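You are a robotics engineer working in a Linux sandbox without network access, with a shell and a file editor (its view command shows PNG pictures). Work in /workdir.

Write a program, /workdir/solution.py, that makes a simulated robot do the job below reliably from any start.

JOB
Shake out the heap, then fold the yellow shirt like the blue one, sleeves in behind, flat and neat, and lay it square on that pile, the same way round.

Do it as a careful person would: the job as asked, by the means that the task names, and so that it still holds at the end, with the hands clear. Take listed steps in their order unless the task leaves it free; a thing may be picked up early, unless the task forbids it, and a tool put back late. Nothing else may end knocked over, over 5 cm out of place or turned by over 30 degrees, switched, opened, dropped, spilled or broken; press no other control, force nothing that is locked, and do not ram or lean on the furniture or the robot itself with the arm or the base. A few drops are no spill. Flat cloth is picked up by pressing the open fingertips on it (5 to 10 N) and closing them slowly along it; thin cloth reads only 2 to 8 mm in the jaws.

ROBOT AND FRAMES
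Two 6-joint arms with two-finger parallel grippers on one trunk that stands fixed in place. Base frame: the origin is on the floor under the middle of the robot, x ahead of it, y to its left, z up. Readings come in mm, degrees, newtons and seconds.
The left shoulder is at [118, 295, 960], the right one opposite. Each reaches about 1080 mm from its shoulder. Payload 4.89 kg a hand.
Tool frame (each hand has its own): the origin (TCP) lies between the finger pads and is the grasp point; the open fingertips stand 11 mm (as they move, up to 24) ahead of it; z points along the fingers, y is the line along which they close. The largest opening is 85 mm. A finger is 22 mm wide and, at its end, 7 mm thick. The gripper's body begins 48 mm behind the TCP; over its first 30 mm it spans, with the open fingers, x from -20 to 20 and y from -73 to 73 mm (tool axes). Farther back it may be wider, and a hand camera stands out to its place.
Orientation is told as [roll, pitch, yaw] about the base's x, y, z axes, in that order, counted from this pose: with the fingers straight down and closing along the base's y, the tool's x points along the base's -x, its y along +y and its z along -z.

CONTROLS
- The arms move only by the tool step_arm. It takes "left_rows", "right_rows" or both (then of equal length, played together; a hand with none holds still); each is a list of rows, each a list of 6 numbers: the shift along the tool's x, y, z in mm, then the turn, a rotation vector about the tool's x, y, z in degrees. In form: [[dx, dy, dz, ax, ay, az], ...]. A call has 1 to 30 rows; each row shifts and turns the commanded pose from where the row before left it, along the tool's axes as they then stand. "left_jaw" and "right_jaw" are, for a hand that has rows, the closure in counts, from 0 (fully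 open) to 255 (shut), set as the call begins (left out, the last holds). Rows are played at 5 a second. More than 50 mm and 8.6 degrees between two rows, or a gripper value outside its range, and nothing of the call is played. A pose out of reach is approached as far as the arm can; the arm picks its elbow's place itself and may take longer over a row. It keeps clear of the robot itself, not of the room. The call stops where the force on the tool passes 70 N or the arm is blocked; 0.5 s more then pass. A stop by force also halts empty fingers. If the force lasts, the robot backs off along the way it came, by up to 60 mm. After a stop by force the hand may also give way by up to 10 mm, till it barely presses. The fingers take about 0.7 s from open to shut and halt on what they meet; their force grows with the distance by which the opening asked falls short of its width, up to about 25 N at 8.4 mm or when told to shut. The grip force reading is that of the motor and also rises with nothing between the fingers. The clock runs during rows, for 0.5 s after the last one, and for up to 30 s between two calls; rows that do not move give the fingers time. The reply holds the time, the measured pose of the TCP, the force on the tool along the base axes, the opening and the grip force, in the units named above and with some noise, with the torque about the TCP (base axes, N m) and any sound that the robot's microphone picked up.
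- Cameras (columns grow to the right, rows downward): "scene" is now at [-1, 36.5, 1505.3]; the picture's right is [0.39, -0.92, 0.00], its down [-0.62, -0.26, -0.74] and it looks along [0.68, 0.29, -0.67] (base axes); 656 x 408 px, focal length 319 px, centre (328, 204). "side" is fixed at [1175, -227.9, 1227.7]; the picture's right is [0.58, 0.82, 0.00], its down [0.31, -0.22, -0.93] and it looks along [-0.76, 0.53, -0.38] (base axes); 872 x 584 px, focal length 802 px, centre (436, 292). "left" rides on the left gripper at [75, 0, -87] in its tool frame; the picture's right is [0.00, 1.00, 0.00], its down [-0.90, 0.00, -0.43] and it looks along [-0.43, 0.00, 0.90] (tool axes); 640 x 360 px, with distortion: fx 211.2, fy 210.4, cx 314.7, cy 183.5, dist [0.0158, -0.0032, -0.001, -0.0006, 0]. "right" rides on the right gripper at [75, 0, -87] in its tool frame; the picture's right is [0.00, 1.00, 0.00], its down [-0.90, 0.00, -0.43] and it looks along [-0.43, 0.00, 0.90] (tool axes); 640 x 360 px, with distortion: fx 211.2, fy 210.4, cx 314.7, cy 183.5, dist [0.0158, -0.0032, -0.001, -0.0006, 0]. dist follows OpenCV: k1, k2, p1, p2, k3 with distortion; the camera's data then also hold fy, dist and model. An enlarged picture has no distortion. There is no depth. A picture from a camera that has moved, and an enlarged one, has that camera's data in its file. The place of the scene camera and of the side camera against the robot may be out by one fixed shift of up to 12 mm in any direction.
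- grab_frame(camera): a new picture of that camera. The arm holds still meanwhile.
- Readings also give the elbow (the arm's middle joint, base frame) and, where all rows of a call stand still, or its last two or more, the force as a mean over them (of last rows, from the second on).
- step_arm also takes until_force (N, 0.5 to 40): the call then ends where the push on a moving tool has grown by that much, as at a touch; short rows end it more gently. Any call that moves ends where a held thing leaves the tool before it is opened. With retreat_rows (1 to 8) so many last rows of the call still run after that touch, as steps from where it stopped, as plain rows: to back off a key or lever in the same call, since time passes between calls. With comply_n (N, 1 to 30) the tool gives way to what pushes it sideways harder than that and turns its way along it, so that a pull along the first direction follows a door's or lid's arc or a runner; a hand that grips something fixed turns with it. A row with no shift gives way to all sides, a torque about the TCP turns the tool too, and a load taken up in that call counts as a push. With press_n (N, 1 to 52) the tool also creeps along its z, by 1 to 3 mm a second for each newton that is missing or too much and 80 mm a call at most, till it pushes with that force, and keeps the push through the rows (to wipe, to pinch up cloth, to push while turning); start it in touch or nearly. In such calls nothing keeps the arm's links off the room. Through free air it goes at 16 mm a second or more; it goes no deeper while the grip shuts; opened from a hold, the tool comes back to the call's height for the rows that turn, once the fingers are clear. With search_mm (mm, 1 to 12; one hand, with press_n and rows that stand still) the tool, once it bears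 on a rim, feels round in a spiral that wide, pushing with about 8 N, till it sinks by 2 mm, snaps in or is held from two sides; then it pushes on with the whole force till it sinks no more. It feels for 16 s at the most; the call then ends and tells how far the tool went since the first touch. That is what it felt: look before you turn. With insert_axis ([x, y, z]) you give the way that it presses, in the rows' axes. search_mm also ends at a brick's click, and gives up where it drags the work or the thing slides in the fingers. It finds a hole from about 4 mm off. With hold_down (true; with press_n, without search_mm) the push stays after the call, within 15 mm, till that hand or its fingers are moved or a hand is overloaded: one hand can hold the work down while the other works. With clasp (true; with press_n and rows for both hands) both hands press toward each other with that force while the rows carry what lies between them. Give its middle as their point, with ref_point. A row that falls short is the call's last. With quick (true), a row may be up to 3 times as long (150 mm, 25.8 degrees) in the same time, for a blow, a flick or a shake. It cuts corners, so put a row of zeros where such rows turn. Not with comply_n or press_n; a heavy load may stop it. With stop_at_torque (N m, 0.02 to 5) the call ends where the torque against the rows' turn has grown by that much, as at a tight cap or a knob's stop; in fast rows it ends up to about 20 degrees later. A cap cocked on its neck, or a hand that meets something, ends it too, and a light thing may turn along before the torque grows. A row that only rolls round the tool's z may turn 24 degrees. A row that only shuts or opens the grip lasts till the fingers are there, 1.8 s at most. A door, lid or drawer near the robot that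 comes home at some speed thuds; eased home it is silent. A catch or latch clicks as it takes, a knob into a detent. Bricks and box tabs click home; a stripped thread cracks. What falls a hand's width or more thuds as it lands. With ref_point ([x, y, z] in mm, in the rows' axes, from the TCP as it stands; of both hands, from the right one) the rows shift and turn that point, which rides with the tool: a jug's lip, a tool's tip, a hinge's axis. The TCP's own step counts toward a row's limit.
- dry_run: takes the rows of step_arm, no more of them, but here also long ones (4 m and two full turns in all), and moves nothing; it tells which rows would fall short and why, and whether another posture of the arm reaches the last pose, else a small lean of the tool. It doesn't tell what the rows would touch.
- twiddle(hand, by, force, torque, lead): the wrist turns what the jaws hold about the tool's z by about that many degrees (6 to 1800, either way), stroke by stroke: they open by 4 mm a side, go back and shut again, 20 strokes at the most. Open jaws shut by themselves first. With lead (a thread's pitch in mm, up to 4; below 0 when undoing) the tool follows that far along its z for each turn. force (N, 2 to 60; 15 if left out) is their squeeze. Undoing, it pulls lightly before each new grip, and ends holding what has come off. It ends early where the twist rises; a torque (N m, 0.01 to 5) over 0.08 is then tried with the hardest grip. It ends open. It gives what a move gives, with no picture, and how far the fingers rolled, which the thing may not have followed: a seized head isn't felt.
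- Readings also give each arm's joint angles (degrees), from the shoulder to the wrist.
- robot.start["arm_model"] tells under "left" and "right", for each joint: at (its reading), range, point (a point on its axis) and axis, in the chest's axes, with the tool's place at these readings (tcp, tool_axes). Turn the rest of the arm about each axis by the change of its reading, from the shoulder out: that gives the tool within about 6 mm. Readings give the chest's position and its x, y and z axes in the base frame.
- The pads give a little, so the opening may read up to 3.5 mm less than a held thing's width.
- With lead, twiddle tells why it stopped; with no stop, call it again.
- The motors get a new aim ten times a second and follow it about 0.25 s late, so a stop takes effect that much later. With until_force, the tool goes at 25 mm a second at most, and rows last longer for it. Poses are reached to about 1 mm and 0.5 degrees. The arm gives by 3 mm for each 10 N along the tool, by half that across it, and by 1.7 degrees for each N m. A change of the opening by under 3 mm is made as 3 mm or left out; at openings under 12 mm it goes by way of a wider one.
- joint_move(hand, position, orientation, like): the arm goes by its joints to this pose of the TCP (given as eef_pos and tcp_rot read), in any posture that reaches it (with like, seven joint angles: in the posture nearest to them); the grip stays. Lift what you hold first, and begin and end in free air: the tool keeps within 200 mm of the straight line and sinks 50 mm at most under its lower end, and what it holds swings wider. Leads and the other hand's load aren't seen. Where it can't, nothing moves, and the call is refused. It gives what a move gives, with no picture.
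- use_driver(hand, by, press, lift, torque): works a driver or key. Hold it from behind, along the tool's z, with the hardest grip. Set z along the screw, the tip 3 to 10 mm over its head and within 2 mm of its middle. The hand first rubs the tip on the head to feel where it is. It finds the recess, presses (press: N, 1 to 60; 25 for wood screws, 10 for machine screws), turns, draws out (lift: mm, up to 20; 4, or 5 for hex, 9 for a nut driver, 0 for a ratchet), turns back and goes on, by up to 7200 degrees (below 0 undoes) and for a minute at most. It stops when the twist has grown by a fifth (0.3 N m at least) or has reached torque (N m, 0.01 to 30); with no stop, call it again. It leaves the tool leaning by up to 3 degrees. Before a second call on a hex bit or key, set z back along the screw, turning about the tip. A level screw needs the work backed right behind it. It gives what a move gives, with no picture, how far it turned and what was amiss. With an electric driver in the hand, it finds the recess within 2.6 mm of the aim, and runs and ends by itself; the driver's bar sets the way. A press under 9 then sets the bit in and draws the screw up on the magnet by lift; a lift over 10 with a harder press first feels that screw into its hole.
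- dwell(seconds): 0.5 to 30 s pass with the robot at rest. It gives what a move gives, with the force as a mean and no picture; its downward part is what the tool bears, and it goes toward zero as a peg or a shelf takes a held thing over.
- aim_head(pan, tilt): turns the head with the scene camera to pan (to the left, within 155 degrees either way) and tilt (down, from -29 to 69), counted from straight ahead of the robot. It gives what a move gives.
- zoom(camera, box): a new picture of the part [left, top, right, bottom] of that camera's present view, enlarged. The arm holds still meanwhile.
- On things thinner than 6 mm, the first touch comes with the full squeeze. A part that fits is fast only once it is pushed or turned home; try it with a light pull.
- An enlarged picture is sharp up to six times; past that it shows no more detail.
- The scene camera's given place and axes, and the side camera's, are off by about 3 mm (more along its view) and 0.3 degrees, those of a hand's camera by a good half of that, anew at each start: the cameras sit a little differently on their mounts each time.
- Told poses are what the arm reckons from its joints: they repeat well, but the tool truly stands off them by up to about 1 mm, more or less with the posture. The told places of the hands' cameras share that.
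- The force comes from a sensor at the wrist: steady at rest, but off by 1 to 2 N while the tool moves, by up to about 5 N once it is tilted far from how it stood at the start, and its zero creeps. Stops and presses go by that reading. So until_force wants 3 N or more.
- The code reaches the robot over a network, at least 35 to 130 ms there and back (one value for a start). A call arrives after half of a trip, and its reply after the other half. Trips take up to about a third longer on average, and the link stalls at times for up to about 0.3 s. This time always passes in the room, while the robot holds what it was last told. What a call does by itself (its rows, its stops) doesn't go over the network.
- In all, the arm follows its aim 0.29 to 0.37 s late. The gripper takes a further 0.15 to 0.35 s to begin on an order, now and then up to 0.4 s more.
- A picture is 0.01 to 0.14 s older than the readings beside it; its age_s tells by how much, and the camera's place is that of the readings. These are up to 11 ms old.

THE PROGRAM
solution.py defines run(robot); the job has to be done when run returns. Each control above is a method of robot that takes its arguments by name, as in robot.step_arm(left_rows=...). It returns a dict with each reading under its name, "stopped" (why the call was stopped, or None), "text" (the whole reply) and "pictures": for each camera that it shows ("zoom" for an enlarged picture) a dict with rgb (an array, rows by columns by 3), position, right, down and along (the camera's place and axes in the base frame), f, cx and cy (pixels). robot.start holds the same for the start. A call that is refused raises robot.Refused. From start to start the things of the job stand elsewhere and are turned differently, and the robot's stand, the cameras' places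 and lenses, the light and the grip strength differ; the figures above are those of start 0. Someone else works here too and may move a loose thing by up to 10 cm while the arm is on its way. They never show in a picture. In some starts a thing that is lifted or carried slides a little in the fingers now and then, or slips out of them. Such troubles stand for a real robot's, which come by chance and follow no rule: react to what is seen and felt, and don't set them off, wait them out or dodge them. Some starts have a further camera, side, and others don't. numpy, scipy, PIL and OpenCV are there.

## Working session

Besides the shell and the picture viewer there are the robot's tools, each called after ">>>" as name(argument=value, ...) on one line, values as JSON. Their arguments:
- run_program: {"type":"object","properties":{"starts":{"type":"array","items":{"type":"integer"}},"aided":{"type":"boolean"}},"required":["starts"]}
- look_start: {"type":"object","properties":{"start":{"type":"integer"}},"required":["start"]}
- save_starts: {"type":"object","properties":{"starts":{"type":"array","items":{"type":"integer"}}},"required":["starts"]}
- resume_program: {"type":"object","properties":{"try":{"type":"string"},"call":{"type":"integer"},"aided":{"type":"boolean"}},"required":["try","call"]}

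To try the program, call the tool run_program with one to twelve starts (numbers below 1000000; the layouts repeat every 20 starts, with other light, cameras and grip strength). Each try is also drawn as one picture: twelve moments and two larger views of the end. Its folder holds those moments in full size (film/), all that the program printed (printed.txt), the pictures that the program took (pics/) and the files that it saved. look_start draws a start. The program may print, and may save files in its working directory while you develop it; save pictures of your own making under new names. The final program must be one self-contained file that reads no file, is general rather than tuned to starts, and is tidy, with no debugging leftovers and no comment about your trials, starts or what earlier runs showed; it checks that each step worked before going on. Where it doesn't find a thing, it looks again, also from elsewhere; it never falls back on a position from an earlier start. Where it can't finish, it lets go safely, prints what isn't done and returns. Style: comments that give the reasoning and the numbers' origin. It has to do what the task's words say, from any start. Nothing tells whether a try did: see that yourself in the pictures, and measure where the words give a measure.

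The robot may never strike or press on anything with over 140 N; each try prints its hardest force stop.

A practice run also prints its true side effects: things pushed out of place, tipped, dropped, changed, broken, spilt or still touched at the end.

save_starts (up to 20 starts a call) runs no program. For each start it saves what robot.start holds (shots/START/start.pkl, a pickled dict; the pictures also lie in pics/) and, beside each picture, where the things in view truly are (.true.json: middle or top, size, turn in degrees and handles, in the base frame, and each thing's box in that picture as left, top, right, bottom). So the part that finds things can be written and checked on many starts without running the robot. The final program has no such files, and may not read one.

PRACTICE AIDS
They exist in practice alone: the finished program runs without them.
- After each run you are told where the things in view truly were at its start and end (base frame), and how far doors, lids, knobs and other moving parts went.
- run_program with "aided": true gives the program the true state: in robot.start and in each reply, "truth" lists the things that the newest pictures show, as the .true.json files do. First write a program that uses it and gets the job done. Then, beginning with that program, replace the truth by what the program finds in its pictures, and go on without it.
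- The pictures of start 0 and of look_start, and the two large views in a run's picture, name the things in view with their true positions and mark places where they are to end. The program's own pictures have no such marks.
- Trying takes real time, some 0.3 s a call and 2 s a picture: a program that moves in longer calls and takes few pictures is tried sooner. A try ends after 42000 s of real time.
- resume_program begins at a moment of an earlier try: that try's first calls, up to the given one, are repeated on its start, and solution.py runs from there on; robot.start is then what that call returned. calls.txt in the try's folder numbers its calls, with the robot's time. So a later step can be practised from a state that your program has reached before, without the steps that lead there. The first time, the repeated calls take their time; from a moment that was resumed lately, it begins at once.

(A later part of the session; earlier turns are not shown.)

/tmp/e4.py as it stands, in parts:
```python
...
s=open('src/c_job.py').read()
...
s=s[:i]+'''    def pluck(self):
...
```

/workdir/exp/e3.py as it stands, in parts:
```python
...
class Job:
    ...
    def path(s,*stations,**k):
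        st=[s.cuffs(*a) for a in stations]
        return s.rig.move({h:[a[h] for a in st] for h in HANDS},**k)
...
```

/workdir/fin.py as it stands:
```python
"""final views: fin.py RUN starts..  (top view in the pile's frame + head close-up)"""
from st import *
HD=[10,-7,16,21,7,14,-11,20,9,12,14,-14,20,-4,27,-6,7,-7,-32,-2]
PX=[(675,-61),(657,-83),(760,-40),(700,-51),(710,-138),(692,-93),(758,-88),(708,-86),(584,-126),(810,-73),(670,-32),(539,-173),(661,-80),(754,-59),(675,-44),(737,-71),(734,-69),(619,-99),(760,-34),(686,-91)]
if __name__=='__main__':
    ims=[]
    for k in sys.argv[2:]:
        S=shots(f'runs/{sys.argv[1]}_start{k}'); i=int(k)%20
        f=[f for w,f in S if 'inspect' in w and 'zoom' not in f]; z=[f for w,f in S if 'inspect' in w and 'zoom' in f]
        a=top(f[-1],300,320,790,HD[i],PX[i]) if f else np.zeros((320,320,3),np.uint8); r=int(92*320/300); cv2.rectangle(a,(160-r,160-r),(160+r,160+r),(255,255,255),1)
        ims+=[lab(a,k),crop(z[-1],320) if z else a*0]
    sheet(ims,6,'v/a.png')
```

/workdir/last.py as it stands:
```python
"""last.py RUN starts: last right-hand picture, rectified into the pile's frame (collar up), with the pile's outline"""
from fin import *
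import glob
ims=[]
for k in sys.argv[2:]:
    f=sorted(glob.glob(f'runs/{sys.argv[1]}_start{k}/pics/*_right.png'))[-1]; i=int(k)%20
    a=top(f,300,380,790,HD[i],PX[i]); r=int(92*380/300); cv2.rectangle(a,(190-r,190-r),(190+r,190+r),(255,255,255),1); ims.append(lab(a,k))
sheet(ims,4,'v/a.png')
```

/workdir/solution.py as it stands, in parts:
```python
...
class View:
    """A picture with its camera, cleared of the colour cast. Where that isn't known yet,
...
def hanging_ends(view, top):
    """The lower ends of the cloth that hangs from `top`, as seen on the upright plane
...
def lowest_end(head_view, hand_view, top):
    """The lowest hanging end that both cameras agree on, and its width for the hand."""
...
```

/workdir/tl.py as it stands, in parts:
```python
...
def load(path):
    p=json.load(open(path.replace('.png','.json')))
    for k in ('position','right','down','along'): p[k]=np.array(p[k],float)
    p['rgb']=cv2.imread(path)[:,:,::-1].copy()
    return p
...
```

View /workdir/v/a.png

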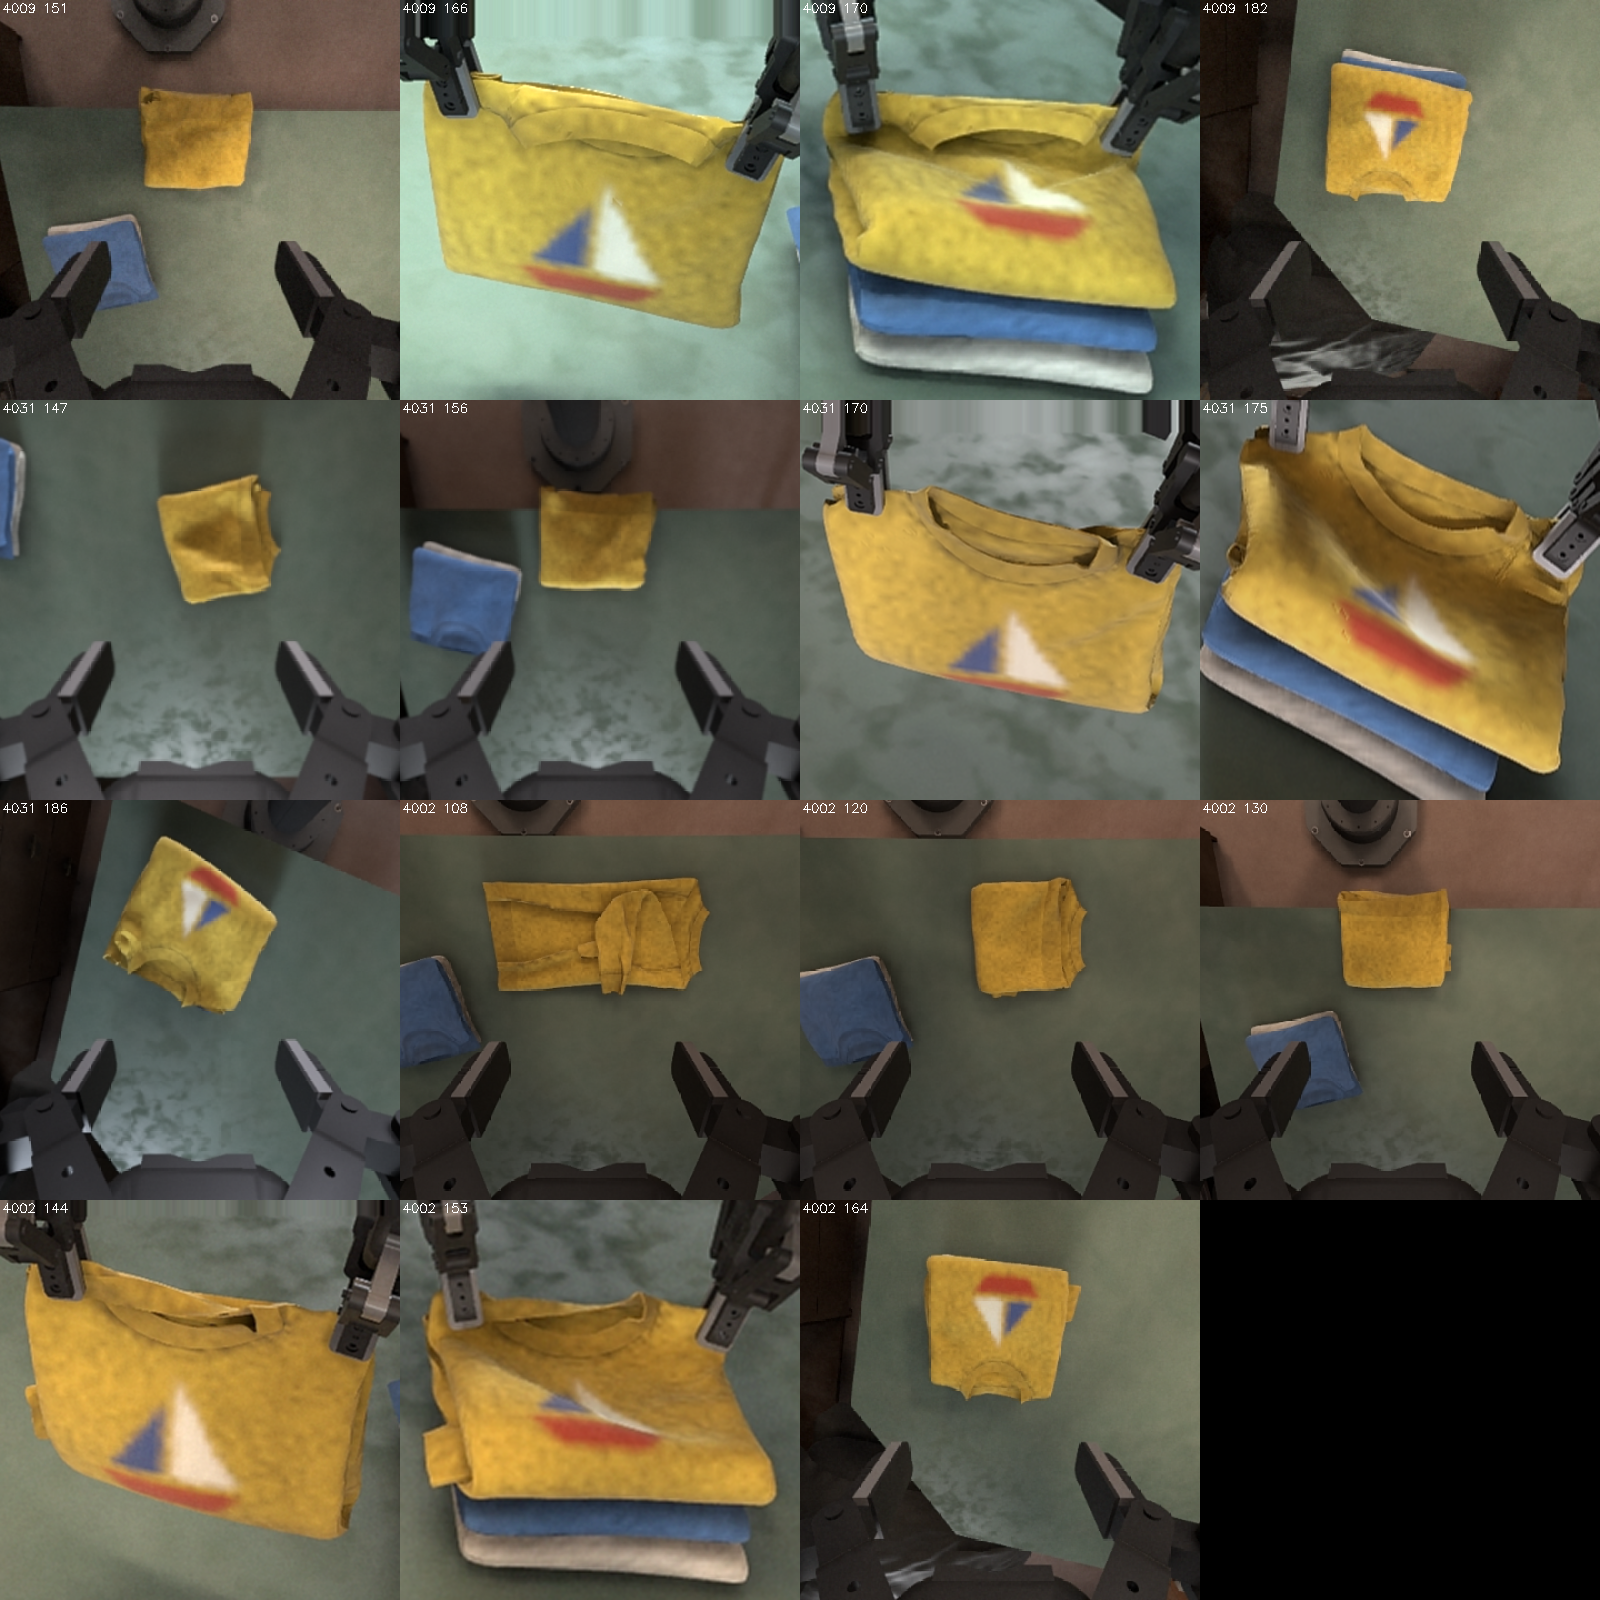

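```bash
cd /workdir && export OMP_NUM_THREADS=1 && cat runs/031_start4001/printed.txt; ls runs/031_start4001; ls runs/031_start4001/pics | grep png | head -40; sed -n 20,46p runs/031_start4001/calls.txt; cat raw.py
```

```text
Setback: a hand was stopped on its way.
The yellow shirt lies folded on the pile.
calls.txt
film
film.png
pics
printed.txt
solution.py
000_left.png
000_right.png
000_scene.png
000_side.png
003_scene.png
005_left.png
008_scene.png
010_scene.png
020_right.png
021_zoom.png
026_right.png
027_zoom.png
028_zoom.png
031_scene.png
033_left.png
040_zoom.png
041_left.png
049_zoom.png
050_right.png
055_zoom.png
056_right.png
061_zoom.png
062_right.png
067_zoom.png
068_right.png
082_left.png
083_right.png
084_zoom.png
087_scene.png
089_left.png
096_zoom.png
097_left.png
104_zoom.png
105_right.png
111_zoom.png
112_zoom.png
117_left.png
118_right.png
120_left.png
121_zoom.png
20 29.2 s step_arm
21 31.0 s step_arm
22 31.1 s grab_frame
23 31.1 s zoom
24 31.2 s zoom
25 33.4 s step_arm
26 33.5 s grab_frame
27 35.0 s step_arm
28 35.0 s grab_frame
29 37.1 s step_arm
30 38.6 s step_arm
31 43.0 s step_arm
32 46.3 s step_arm
33 46.4 s zoom
34 46.4 s grab_frame
35 48.0 s step_arm
36 53.2 s step_arm
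37 55.1 s step_arm
38 57.4 s step_arm
39 60.5 s step_arm
40 60.6 s zoom
41 60.6 s grab_frame
42 62.3 s step_arm
43 69.0 s step_arm
44 71.3 s step_arm
45 71.4 s zoom
46 71.4 s grab_frame
"""raw.py cols size RUN:start:n,n ..."""
from fin import *
ims=[]; s=int(sys.argv[2])
for spec in sys.argv[3:]:
    r,k,ns=spec.split(':')
    for n in ns.split(','):
        f=glob.glob(f'runs/{r}_start{k}/pics/{int(n):03d}_*.png')[0]; im=cv2.imread(f)
        ims.append(lab(crop(f,s) if 'zoom' in f or 'scene' in f else cv2.resize(im[:,140:500],(s,s),interpolation=cv2.INTER_AREA),f'{k} {n}'))
sheet(ims,int(sys.argv[1]),'v/a.png')
```

```bash
cd /workdir && export OMP_NUM_THREADS=1 && python3 raw.py 4 400 031:4001:49,50,55,56,61,62,67,68,82,83,87,89
```

```text
(no output)
```

View /workdir/v/a.png

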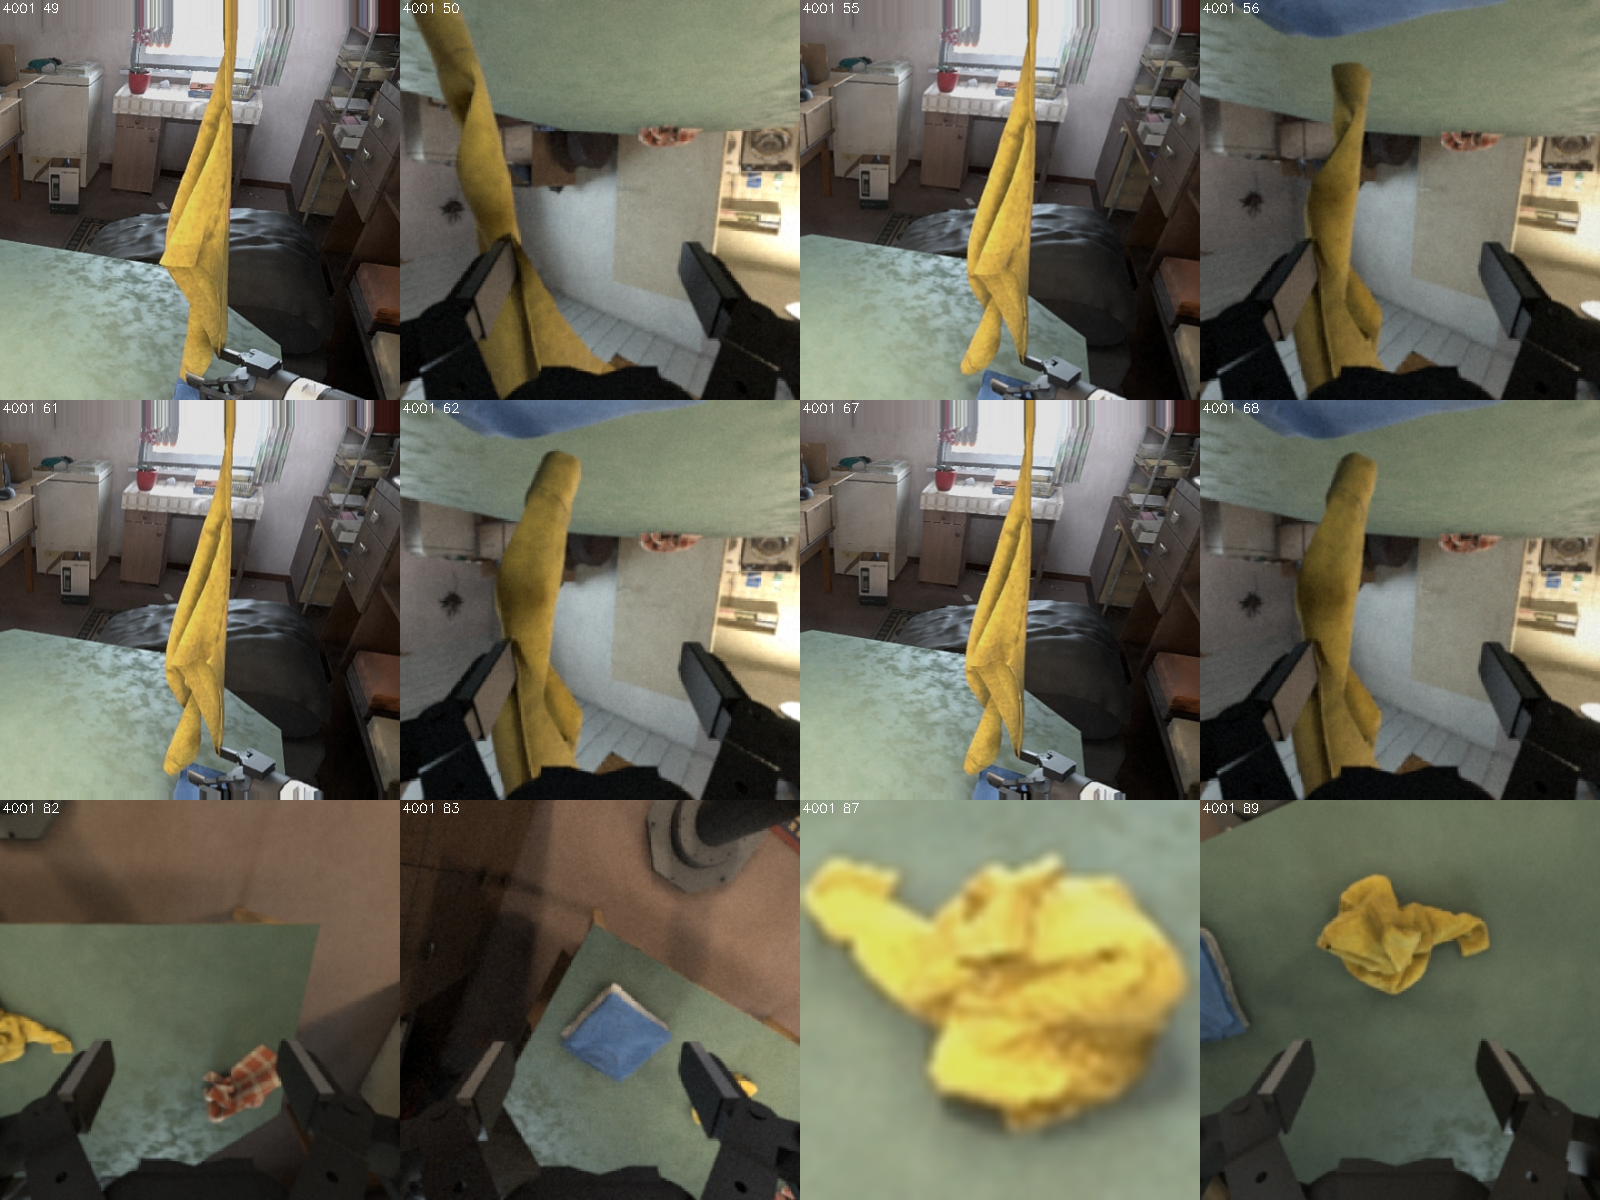

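```bash
cd /workdir && export OMP_NUM_THREADS=1 && cat fin.py | head -50; cat runs/031_start4001/pics/062_right.json; cat runs/031_start4001/pics/061_zoom.json
```

```text
"""final views: fin.py RUN starts..  (top view in the pile's frame + head close-up)"""
from st import *
HD=[10,-7,16,21,7,14,-11,20,9,12,14,-14,20,-4,27,-6,7,-7,-32,-2]
PX=[(675,-61),(657,-83),(760,-40),(700,-51),(710,-138),(692,-93),(758,-88),(708,-86),(584,-126),(810,-73),(670,-32),(539,-173),(661,-80),(754,-59),(675,-44),(737,-71),(734,-69),(619,-99),(760,-34),(686,-91)]
if __name__=='__main__':
    ims=[]
    for k in sys.argv[2:]:
        S=shots(f'runs/{sys.argv[1]}_start{k}'); i=int(k)%20
        f=[f for w,f in S if 'inspect' in w and 'zoom' not in f]; z=[f for w,f in S if 'inspect' in w and 'zoom' in f]
        a=top(f[-1],300,320,790,HD[i],PX[i]) if f else np.zeros((320,320,3),np.uint8); r=int(92*320/300); cv2.rectangle(a,(160-r,160-r),(160+r,160+r),(255,255,255),1)
        ims+=[lab(a,k),crop(z[-1],320) if z else a*0]
    sheet(ims,6,'v/a.png')
{"position": [553.4, -133.7, 859.8], "right": [-0.8223, 0.5658, -0.0608], "down": [-0.1481, -0.1094, 0.9829], "along": [0.5496, 0.8172, 0.1738], "f": 211.2, "cx": 314.7, "cy": 183.5, "fy": 210.4, "dist": [0.0158, -0.0032, -0.001, -0.0006, 0], "model": "radial", "age_s": 0.119}{"position": [5.1, 29.5, 1511.9], "right": [0.3088, -0.9511, 0.0], "down": [-0.5856, -0.1901, -0.788], "along": [0.7495, 0.2433, -0.6157], "f": 471.8, "cx": 183.1, "cy": 299.3, "age_s": 0.125}
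```

```bash
cd /workdir && export OMP_NUM_THREADS=1 && cat > /tmp/r1.py <<'E'
import sys,json; sys.path.insert(0,'/workdir')
import numpy as np, cv2
import solution as s
def V(run,n,cast=None):
    import glob
    f=glob.glob(f'runs/{run}/pics/{n:03d}_*.png')[0]
    d=json.load(open(f[:-4]+'.json')); d['rgb']=cv2.imread(f)[...,::-1]
    return s.View(d,cast)
run='031_start4001'
hc=V(run,3).cast; rc=V(run,20).cast; lc=V(run,5).cast
np.set_printoptions(precision=0,suppress=True)
for a,b in ((49,50),(55,56),(61,62),(67,68)):
    h,r=V(run,a,hc),V(run,b,rc)
    print(a,'head',s.hanging_ends(h,s.HANG)); print('   hand',s.hanging_ends(r,s.HANG)); print('   ',s.lowest_end(h,r,s.HANG))
E
python3 /tmp/r1.py; ls runs/031_start4001/film
```

```text
49 head [(array([708., -27., 837.]), 48.0)]
   hand [(array([826.,  -9., 768.]), 54.0)]
    (array([761., -38., 800.]), 41.34869874946728)
55 head [(array([704.,  25., 810.]), 51.0), (array([711., -71., 870.]), 21.0)]
   hand [(array([743.,  51., 783.]), 36.0)]
    (array([718.,  26., 793.]), 31.146321653045945)
61 head [(array([705.,  14., 780.]), 42.0), (array([711., -68., 870.]), 21.0)]
   hand [(array([734.,  56., 772.]), 42.0)]
    (array([694.,  14., 792.]), 32.725495413741946)
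67 head [(array([705.,  13., 790.]), 45.0), (array([711., -70., 866.]), 21.0)]
   hand [(array([736.,  55., 773.]), 42.0)]
    (array([697.,  14., 792.]), 33.011085490171986)
00_0s.png
01_10s.png
02_28s.png
03_46s.png
04_69s.png
05_105s.png
06_119s.png
07_154s.png
08_187s.png
09_236s.png
10_281s.png
11_349s.png
```

```bash
cd /workdir && python3 -c "
import cv2,numpy as np
a=[cv2.imread(f'runs/031_start4001/film/{n}.png') for n in ('04_69s','05_105s')]
print(a[0].shape); cv2.imwrite('v/a.png',np.hstack(a))"
```

```text
(400, 640, 3)
```

View /workdir/v/a.png

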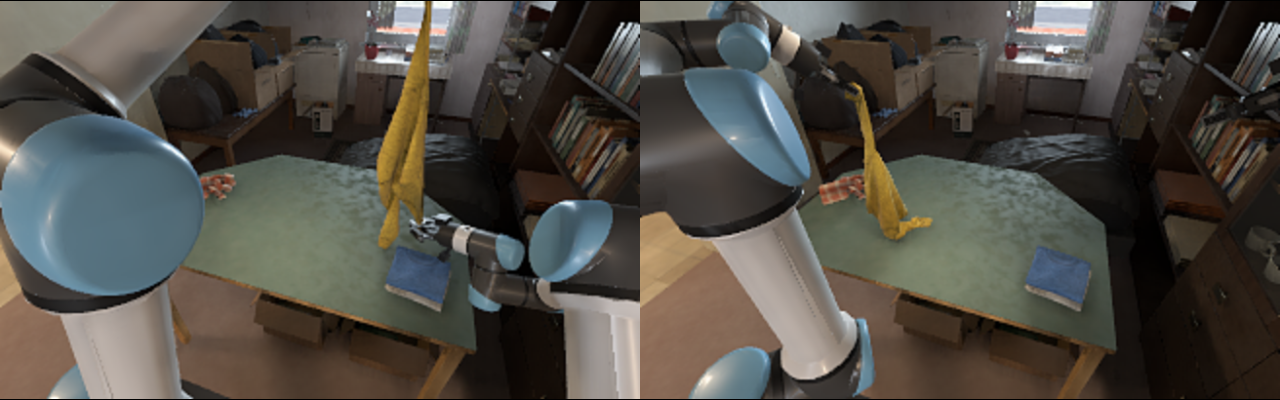

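>>> run_program(starts=[5003,5006,5008,5010,5013,5015,5016,5018,5019,5004,5009,5011])

```text
start 5003: the program ran to its end; ended at 379 s after 216 calls; force stops 0; side effects: none; picture: runs/032_start5003/film.png
truly, at the start (base frame, mm): yellow shirt middle [756.0, 348.0, 754.0], its own corners (two of the hem, then the upper outer ends) [[769.0, 444.0, 735.0], [844.0, 262.0, 733.0], [781.0, 305.0, 738.0], [701.0, 342.0, 733.0]], the middle of its top edge [822.0, 372.0, 731.0], 20% lying open; folded blue shirt middle [700.0, -50.0, 768.0], turned -69.0 degrees; folded white shirt middle [694.0, -46.0, 743.0], turned -72.0 degrees
truly, at the end (base frame, mm): yellow shirt middle [678.0, -51.0, 795.0], its own corners (two of the hem, then the upper outer ends) [[633.0, -25.0, 789.0], [637.0, -73.0, 786.0], [753.0, -52.0, 786.0], [735.0, -6.0, 786.0]], the middle of its top edge [780.0, -16.0, 784.0], 23% lying open; china cabinet right door middle [401.0, -608.0, 1127.0], turned to 0.0 degrees (shut 0.0, open 100.0); folded blue shirt middle [700.0, -50.0, 768.0], turned -69.0 degrees; folded white shirt middle [694.0, -46.0, 743.0], turned -72.0 degrees
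truly, parts that move: china cabinet right door turns from 0 (shut) to 100 (open) degrees: 0 at the start, 0 to 0 on the way, 0 at the end
Setback: the first sleeve sticks out past the collar.
The yellow shirt lies folded on the pile.

start 5006: the program ran to its end; ended at 250 s after 137 calls; force stops 0; side effects: none; picture: runs/032_start5006/film.png
truly, at the start (base frame, mm): yellow shirt middle [706.0, 348.0, 754.0], its own corners (two of the hem, then the upper outer ends) [[719.0, 444.0, 735.0], [794.0, 262.0, 733.0], [731.0, 305.0, 738.0], [651.0, 342.0, 733.0]], the middle of its top edge [772.0, 372.0, 731.0], 20% lying open; folded blue shirt middle [758.0, -87.0, 768.0], turned -101.0 degrees; folded white shirt middle [752.0, -91.0, 743.0], turned -104.0 degrees
truly, at the end (base frame, mm): yellow shirt middle [736.0, -79.0, 795.0], its own corners (two of the hem, then the upper outer ends) [[739.0, -4.0, 791.0], [730.0, -33.0, 791.0], [790.0, -128.0, 786.0], [804.0, -73.0, 787.0]], the middle of its top edge [834.0, -108.0, 789.0], 22% lying open; china cabinet right door middle [351.0, -608.0, 1127.0], turned to 0.0 degrees (shut 0.0, open 100.0)
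truly, parts that move: china cabinet right door turns from 0 (shut) to 100 (open) degrees: 0 at the start, 0 to 0 on the way, 0 at the end
The yellow shirt lies folded on the pile.

start 5008: the program ran to its end; ended at 227 s after 133 calls; force stops 0; side effects: none; picture: runs/032_start5008/film.png
truly, at the start (base frame, mm): yellow shirt middle [644.0, 292.0, 754.0], its own corners (two of the hem, then the upper outer ends) [[631.0, 196.0, 735.0], [556.0, 378.0, 733.0], [620.0, 335.0, 738.0], [699.0, 298.0, 733.0]], the middle of its top edge [578.0, 268.0, 731.0], 20% lying open; folded blue shirt middle [584.0, -126.0, 768.0], turned -81.0 degrees; folded white shirt middle [577.0, -123.0, 743.0], turned -83.0 degrees
truly, at the end (base frame, mm): yellow shirt middle [557.0, -121.0, 796.0], its own corners (two of the hem, then the upper outer ends) [[534.0, -64.0, 795.0], [523.0, -53.0, 790.0], [622.0, -141.0, 794.0], [624.0, -93.0, 788.0]], the middle of its top edge [662.0, -131.0, 784.0], 22% lying open; folded blue shirt middle [584.0, -126.0, 768.0], turned -81.0 degrees; folded white shirt middle [577.0, -123.0, 743.0], turned -83.0 degrees
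The yellow shirt lies folded on the pile.

start 5010: the program ran to its end; ended at 237 s after 134 calls; force stops 0; side effects: none; picture: runs/032_start5010/film.png
truly, at the start (base frame, mm): yellow shirt middle [706.0, 347.0, 754.0], its own corners (two of the hem, then the upper outer ends) [[719.0, 444.0, 735.0], [794.0, 262.0, 733.0], [731.0, 305.0, 738.0], [651.0, 342.0, 733.0]], the middle of its top edge [772.0, 371.0, 731.0], 20% lying open; folded blue shirt middle [670.0, -32.0, 768.0], turned -76.0 degrees; folded white shirt middle [664.0, -25.0, 743.0], turned -78.0 degrees
truly, at the end (base frame, mm): yellow shirt middle [645.0, -32.0, 794.0], its own corners (two of the hem, then the upper outer ends) [[627.0, 31.0, 794.0], [594.0, -74.0, 795.0], [710.0, -45.0, 787.0], [711.0, 5.0, 786.0]], the middle of its top edge [744.0, -10.0, 789.0], 22% lying open; china cabinet right door middle [351.0, -608.0, 1127.0], turned to 0.0 degrees (shut 0.0, open 100.0); folded blue shirt middle [671.0, -32.0, 768.0], turned -76.0 degrees; folded white shirt middle [664.0, -25.0, 743.0], turned -78.0 degrees
truly, parts that move: china cabinet right door turns from 0 (shut) to 100 (open) degrees: 0 at the start, 0 to 0 on the way, 0 at the end
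The yellow shirt lies folded on the pile.

start 5013: the program ran to its end; ended at 247 s after 137 calls; force stops 0; side effects: none; picture: runs/032_start5013/film.png
truly, at the start (base frame, mm): yellow shirt middle [699.0, 329.0, 753.0], its own corners (two of the hem, then the upper outer ends) [[612.0, 290.0, 732.0], [610.0, 359.0, 733.0], [698.0, 403.0, 743.0], [762.0, 296.0, 735.0]], the middle of its top edge [721.0, 384.0, 732.0], 20% lying open; folded blue shirt middle [754.0, -60.0, 768.0], turned -94.0 degrees; folded white shirt middle [750.0, -64.0, 743.0], turned -97.0 degrees
truly, at the end (base frame, mm): yellow shirt middle [735.0, -51.0, 794.0], its own corners (two of the hem, then the upper outer ends) [[719.0, 34.0, 792.0], [702.0, -8.0, 801.0], [799.0, -85.0, 786.0], [811.0, -43.0, 786.0]], the middle of its top edge [844.0, -74.0, 781.0], 23% lying open; china cabinet right door middle [351.0, -608.0, 1127.0], turned to 0.0 degrees (shut 0.0, open 100.0)
truly, parts that move: china cabinet right door turns from 0 (shut) to 100 (open) degrees: 0 at the start, 0 to 0 on the way, 0 at the end
The yellow shirt lies folded on the pile.

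start 5015: the program ran to its end; ended at 255 s after 138 calls; force stops 0; side effects: none; picture: runs/032_start5015/film.png
truly, at the start (base frame, mm): yellow shirt middle [701.0, 361.0, 753.0], its own corners (two of the hem, then the upper outer ends) [[788.0, 400.0, 732.0], [791.0, 331.0, 733.0], [702.0, 287.0, 743.0], [638.0, 394.0, 735.0]], the middle of its top edge [679.0, 306.0, 732.0], 20% lying open; folded blue shirt middle [737.0, -71.0, 768.0], turned -96.0 degrees; folded white shirt middle [732.0, -75.0, 743.0], turned -99.0 degrees
truly, at the end (base frame, mm): yellow shirt middle [726.0, -68.0, 794.0], its own corners (two of the hem, then the upper outer ends) [[706.0, -23.0, 788.0], [699.0, 22.0, 789.0], [789.0, -116.0, 784.0], [813.0, -25.0, 796.0]], the middle of its top edge [834.0, -101.0, 778.0], 25% lying open; china cabinet right door middle [351.0, -608.0, 1127.0], turned to 0.0 degrees (shut 0.0, open 100.0); folded blue shirt middle [737.0, -71.0, 768.0], turned -96.0 degrees
truly, parts that move: china cabinet right door turns from 0 (shut) to 100 (open) degrees: 0 at the start, 0 to 0 on the way, 0 at the end
The yellow shirt lies folded on the pile.

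start 5016: the program ran to its end; ended at 242 s after 141 calls; force stops 0; side effects: none; picture: runs/032_start5016/film.png
truly, at the start (base frame, mm): yellow shirt middle [701.0, 361.0, 753.0], its own corners (two of the hem, then the upper outer ends) [[788.0, 400.0, 732.0], [791.0, 331.0, 733.0], [702.0, 287.0, 743.0], [638.0, 394.0, 735.0]], the middle of its top edge [679.0, 306.0, 732.0], 20% lying open; folded blue shirt middle [734.0, -69.0, 768.0], turned -83.0 degrees; folded white shirt middle [727.0, -69.0, 743.0], turned -85.0 degrees
truly, at the end (base frame, mm): yellow shirt middle [709.0, -55.0, 795.0], its own corners (two of the hem, then the upper outer ends) [[689.0, -11.0, 797.0], [677.0, 7.0, 801.0], [779.0, -74.0, 786.0], [777.0, -5.0, 791.0]], the middle of its top edge [818.0, -54.0, 784.0], 23% lying open; china cabinet right door middle [351.0, -608.0, 1127.0], turned to 0.0 degrees (shut 0.0, open 100.0); folded blue shirt middle [734.0, -69.0, 768.0], turned -83.0 degrees
truly, parts that move: china cabinet right door turns from 0 (shut) to 100 (open) degrees: 0 at the start, 0 to 0 on the way, 0 at the end
The yellow shirt lies folded on the pile.

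start 5018: the program ran to its end; ended at 243 s after 137 calls; force stops 0; side effects: none; picture: runs/032_start5018/film.png
truly, at the start (base frame, mm): yellow shirt middle [706.0, 348.0, 754.0], its own corners (two of the hem, then the upper outer ends) [[719.0, 444.0, 735.0], [794.0, 262.0, 733.0], [731.0, 305.0, 738.0], [651.0, 342.0, 733.0]], the middle of its top edge [772.0, 372.0, 731.0], 20% lying open; folded blue shirt middle [760.0, -34.0, 768.0], turned -122.0 degrees; folded white shirt middle [751.0, -37.0, 743.0], turned -125.0 degrees
truly, at the end (base frame, mm): yellow shirt middle [744.0, -19.0, 794.0], its own corners (two of the hem, then the upper outer ends) [[763.0, 51.0, 795.0], [740.0, 50.0, 789.0], [794.0, -82.0, 786.0], [823.0, -34.0, 787.0]], the middle of its top edge [843.0, -76.0, 781.0], 25% lying open; china cabinet right door middle [351.0, -608.0, 1127.0], turned to 0.0 degrees (shut 0.0, open 100.0)
truly, parts that move: china cabinet right door turns from 0 (shut) to 100 (open) degrees: 0 at the start, 0 to 0 on the way, 0 at the end
The yellow shirt lies folded on the pile.

start 5019: the program ran to its end; ended at 248 s after 133 calls; force stops 0; side effects: none; picture: runs/032_start5019/film.png
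truly, at the start (base frame, mm): yellow shirt middle [694.0, 342.0, 754.0], its own corners (two of the hem, then the upper outer ends) [[681.0, 246.0, 735.0], [606.0, 428.0, 733.0], [670.0, 385.0, 738.0], [749.0, 348.0, 733.0]], the middle of its top edge [628.0, 318.0, 731.0], 20% lying open; folded blue shirt middle [686.0, -91.0, 768.0], turned -92.0 degrees; folded white shirt middle [683.0, -95.0, 743.0], turned -94.0 degrees
truly, at the end (base frame, mm): yellow shirt middle [670.0, -82.0, 794.0], its own corners (two of the hem, then the upper outer ends) [[644.0, -2.0, 793.0], [635.0, -70.0, 787.0], [743.0, -116.0, 787.0], [752.0, -60.0, 787.0]], the middle of its top edge [782.0, -99.0, 779.0], 24% lying open; china cabinet right door middle [351.0, -608.0, 1127.0], turned to 0.0 degrees (shut 0.0, open 100.0); folded blue shirt middle [686.0, -91.0, 768.0], turned -92.0 degrees; folded white shirt middle [683.0, -95.0, 743.0], turned -94.0 degrees
truly, parts that move: china cabinet right door turns from 0 (shut) to 100 (open) degrees: 0 at the start, 0 to 0 on the way, 0 at the end
The yellow shirt lies folded on the pile.

start 5004: the program ran to its end; ended at 290 s after 159 calls; force stops 0; side effects: none; picture: runs/032_start5004/film.png
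truly, at the start (base frame, mm): yellow shirt middle [756.0, 297.0, 754.0], its own corners (two of the hem, then the upper outer ends) [[769.0, 394.0, 735.0], [844.0, 212.0, 733.0], [781.0, 255.0, 738.0], [701.0, 292.0, 733.0]], the middle of its top edge [822.0, 321.0, 731.0], 20% lying open; folded blue shirt middle [710.0, -138.0, 768.0], turned -83.0 degrees; folded white shirt middle [703.0, -138.0, 743.0], turned -86.0 degrees
truly, at the end (base frame, mm): yellow shirt middle [685.0, -124.0, 794.0], its own corners (two of the hem, then the upper outer ends) [[666.0, -55.0, 793.0], [660.0, -77.0, 793.0], [755.0, -149.0, 792.0], [755.0, -87.0, 794.0]], the middle of its top edge [793.0, -113.0, 783.0], 24% lying open; folded blue shirt middle [710.0, -138.0, 768.0], turned -83.0 degrees; folded white shirt middle [703.0, -139.0, 743.0], turned -86.0 degrees
truly, parts that move: china cabinet right door turns from 0 (shut) to 100 (open) degrees: 0 at the start, 0 to 0 on the way, 0 at the end
The yellow shirt lies folded on the pile.

start 5009: the program ran to its end; ended at 251 s after 136 calls; force stops 0; side effects: none; picture: runs/032_start5009/film.png
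truly, at the start (base frame, mm): yellow shirt middle [751.0, 361.0, 753.0], its own corners (two of the hem, then the upper outer ends) [[838.0, 400.0, 732.0], [841.0, 331.0, 733.0], [752.0, 287.0, 743.0], [688.0, 394.0, 735.0]], the middle of its top edge [729.0, 306.0, 732.0], 20% lying open
truly, at the end (base frame, mm): yellow shirt middle [793.0, -70.0, 794.0], its own corners (two of the hem, then the upper outer ends) [[735.0, -3.0, 794.0], [742.0, -70.0, 786.0], [873.0, -81.0, 787.0], [868.0, -41.0, 787.0]], the middle of its top edge [907.0, -50.0, 779.0], 23% lying open; china cabinet right door middle [401.0, -608.0, 1127.0], turned to 0.0 degrees (shut 0.0, open 100.0)
truly, parts that move: china cabinet right door turns from 0 (shut) to 100 (open) degrees: 0 at the start, 0 to 0 on the way, 0 at the end
The yellow shirt lies folded on the pile.

start 5011: the program ran to its end; ended at 231 s after 137 calls; force stops 0; side effects: none; picture: runs/032_start5011/film.png
truly, at the start (base frame, mm): yellow shirt middle [814.0, -187.0, 754.0], its own corners (two of the hem, then the upper outer ends) [[716.0, -180.0, 735.0], [894.0, -94.0, 733.0], [855.0, -160.0, 739.0], [822.0, -241.0, 733.0]], the middle of its top edge [786.0, -123.0, 731.0], 20% lying open; china cabinet left door middle [675.0, -708.0, 1127.0], turned to 0.0 degrees (shut 0.0, open 100.0); folded blue shirt middle [539.0, -173.0, 768.0], turned -104.0 degrees; folded white shirt middle [531.0, -177.0, 743.0], turned -107.0 degrees; coffee cup middle [546.0, -783.0, 825.0], turned -177.0 degrees; coffee cup middle [681.0, -783.0, 825.0], turned -177.0 degrees; china cabinet right door middle [251.0, -708.0, 1127.0], turned to 0.0 degrees (shut 0.0, open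 100.0)
truly, at the end (base frame, mm): yellow shirt middle [518.0, -158.0, 794.0], its own corners (two of the hem, then the upper outer ends) [[506.0, -79.0, 792.0], [504.0, -112.0, 791.0], [583.0, -204.0, 787.0], [594.0, -168.0, 786.0]], the middle of its top edge [630.0, -187.0, 782.0], 23% lying open; folded blue shirt middle [539.0, -173.0, 768.0], turned -104.0 degrees; folded white shirt middle [531.0, -177.0, 743.0], turned -107.0 degrees
truly, parts that move: china cabinet left door turns from 0 (shut) to 100 (open) degrees: 0 at the start, 0 to 0 on the way, 0 at the end; china cabinet right door turns from 0 (shut) to 100 (open) degrees: 0 at the start, 0 to 0 on the way, 0 at the end
The yellow shirt lies folded on the pile.
```

```bash
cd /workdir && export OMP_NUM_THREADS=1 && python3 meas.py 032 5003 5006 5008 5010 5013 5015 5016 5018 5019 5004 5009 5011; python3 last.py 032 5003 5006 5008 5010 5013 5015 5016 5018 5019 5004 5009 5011
```

```text
5003    -90     89    -94     86    -91     96    -95     89      0      1     -2      1     87      3     87      0    520
5006    -92     84    -89     96    -93     89    -90    106     -2      0     -6     -4     93     -1     97      0    224
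5008    -93     75    -91     89    -94     87    -94     97     -1      1     -5      1     86     18     75      0     36
5010    -93     80    -92     87    -95     87    -97     89     -2      4     -2     -8     94     -1     93      0     32
5013    -86     88    -85     94    -87    100    -87     97     -1     -0     -2     -5     94      7     84      0      4
5015    -81     96    -90    106    -83    105    -93    109     -3      2     -3      8     88     16     84      0     48
5016    -91     85   -105     84    -93     92   -107     86     -2      5     -1      3     88      8     86    108     52
5018    -93     89    -93    101    -94     97    -96    103     -1      4     -1     -3     98     -9    107     28    124
5019    -88     95    -93     86    -91    100    -94     96     -3      1     -3      1     88      7     86      0    180
5004    -92     86   -104     95    -96     98   -107     97     -3      3      1     -6    104     -4    103      0     92
5009    -85     95    -85     90    -86    103    -89     92     -1      2     -0     -4     91     -1     89      0    156
5011    -94     90    -91     88    -97     96    -92     90     -2      1     -1     -8     97     -4     94      4    144
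       near    far   left  right   amin   amax   rmin   rmax   rotN   rotL   rotR  print   pr-R collar   co-R crease    crC
mean  -89.6   87.7  -92.6   91.9  -91.6   95.8  -95.1   95.8   -1.6    1.8   -2.2   -1.9   92.4    3.3   90.4   11.7  134.3
sd      3.8    6.0    5.9    6.4    4.0    5.7    6.0    6.9    1.1    1.5    1.9    4.8    5.1    7.8    8.5   30.0  133.1
```

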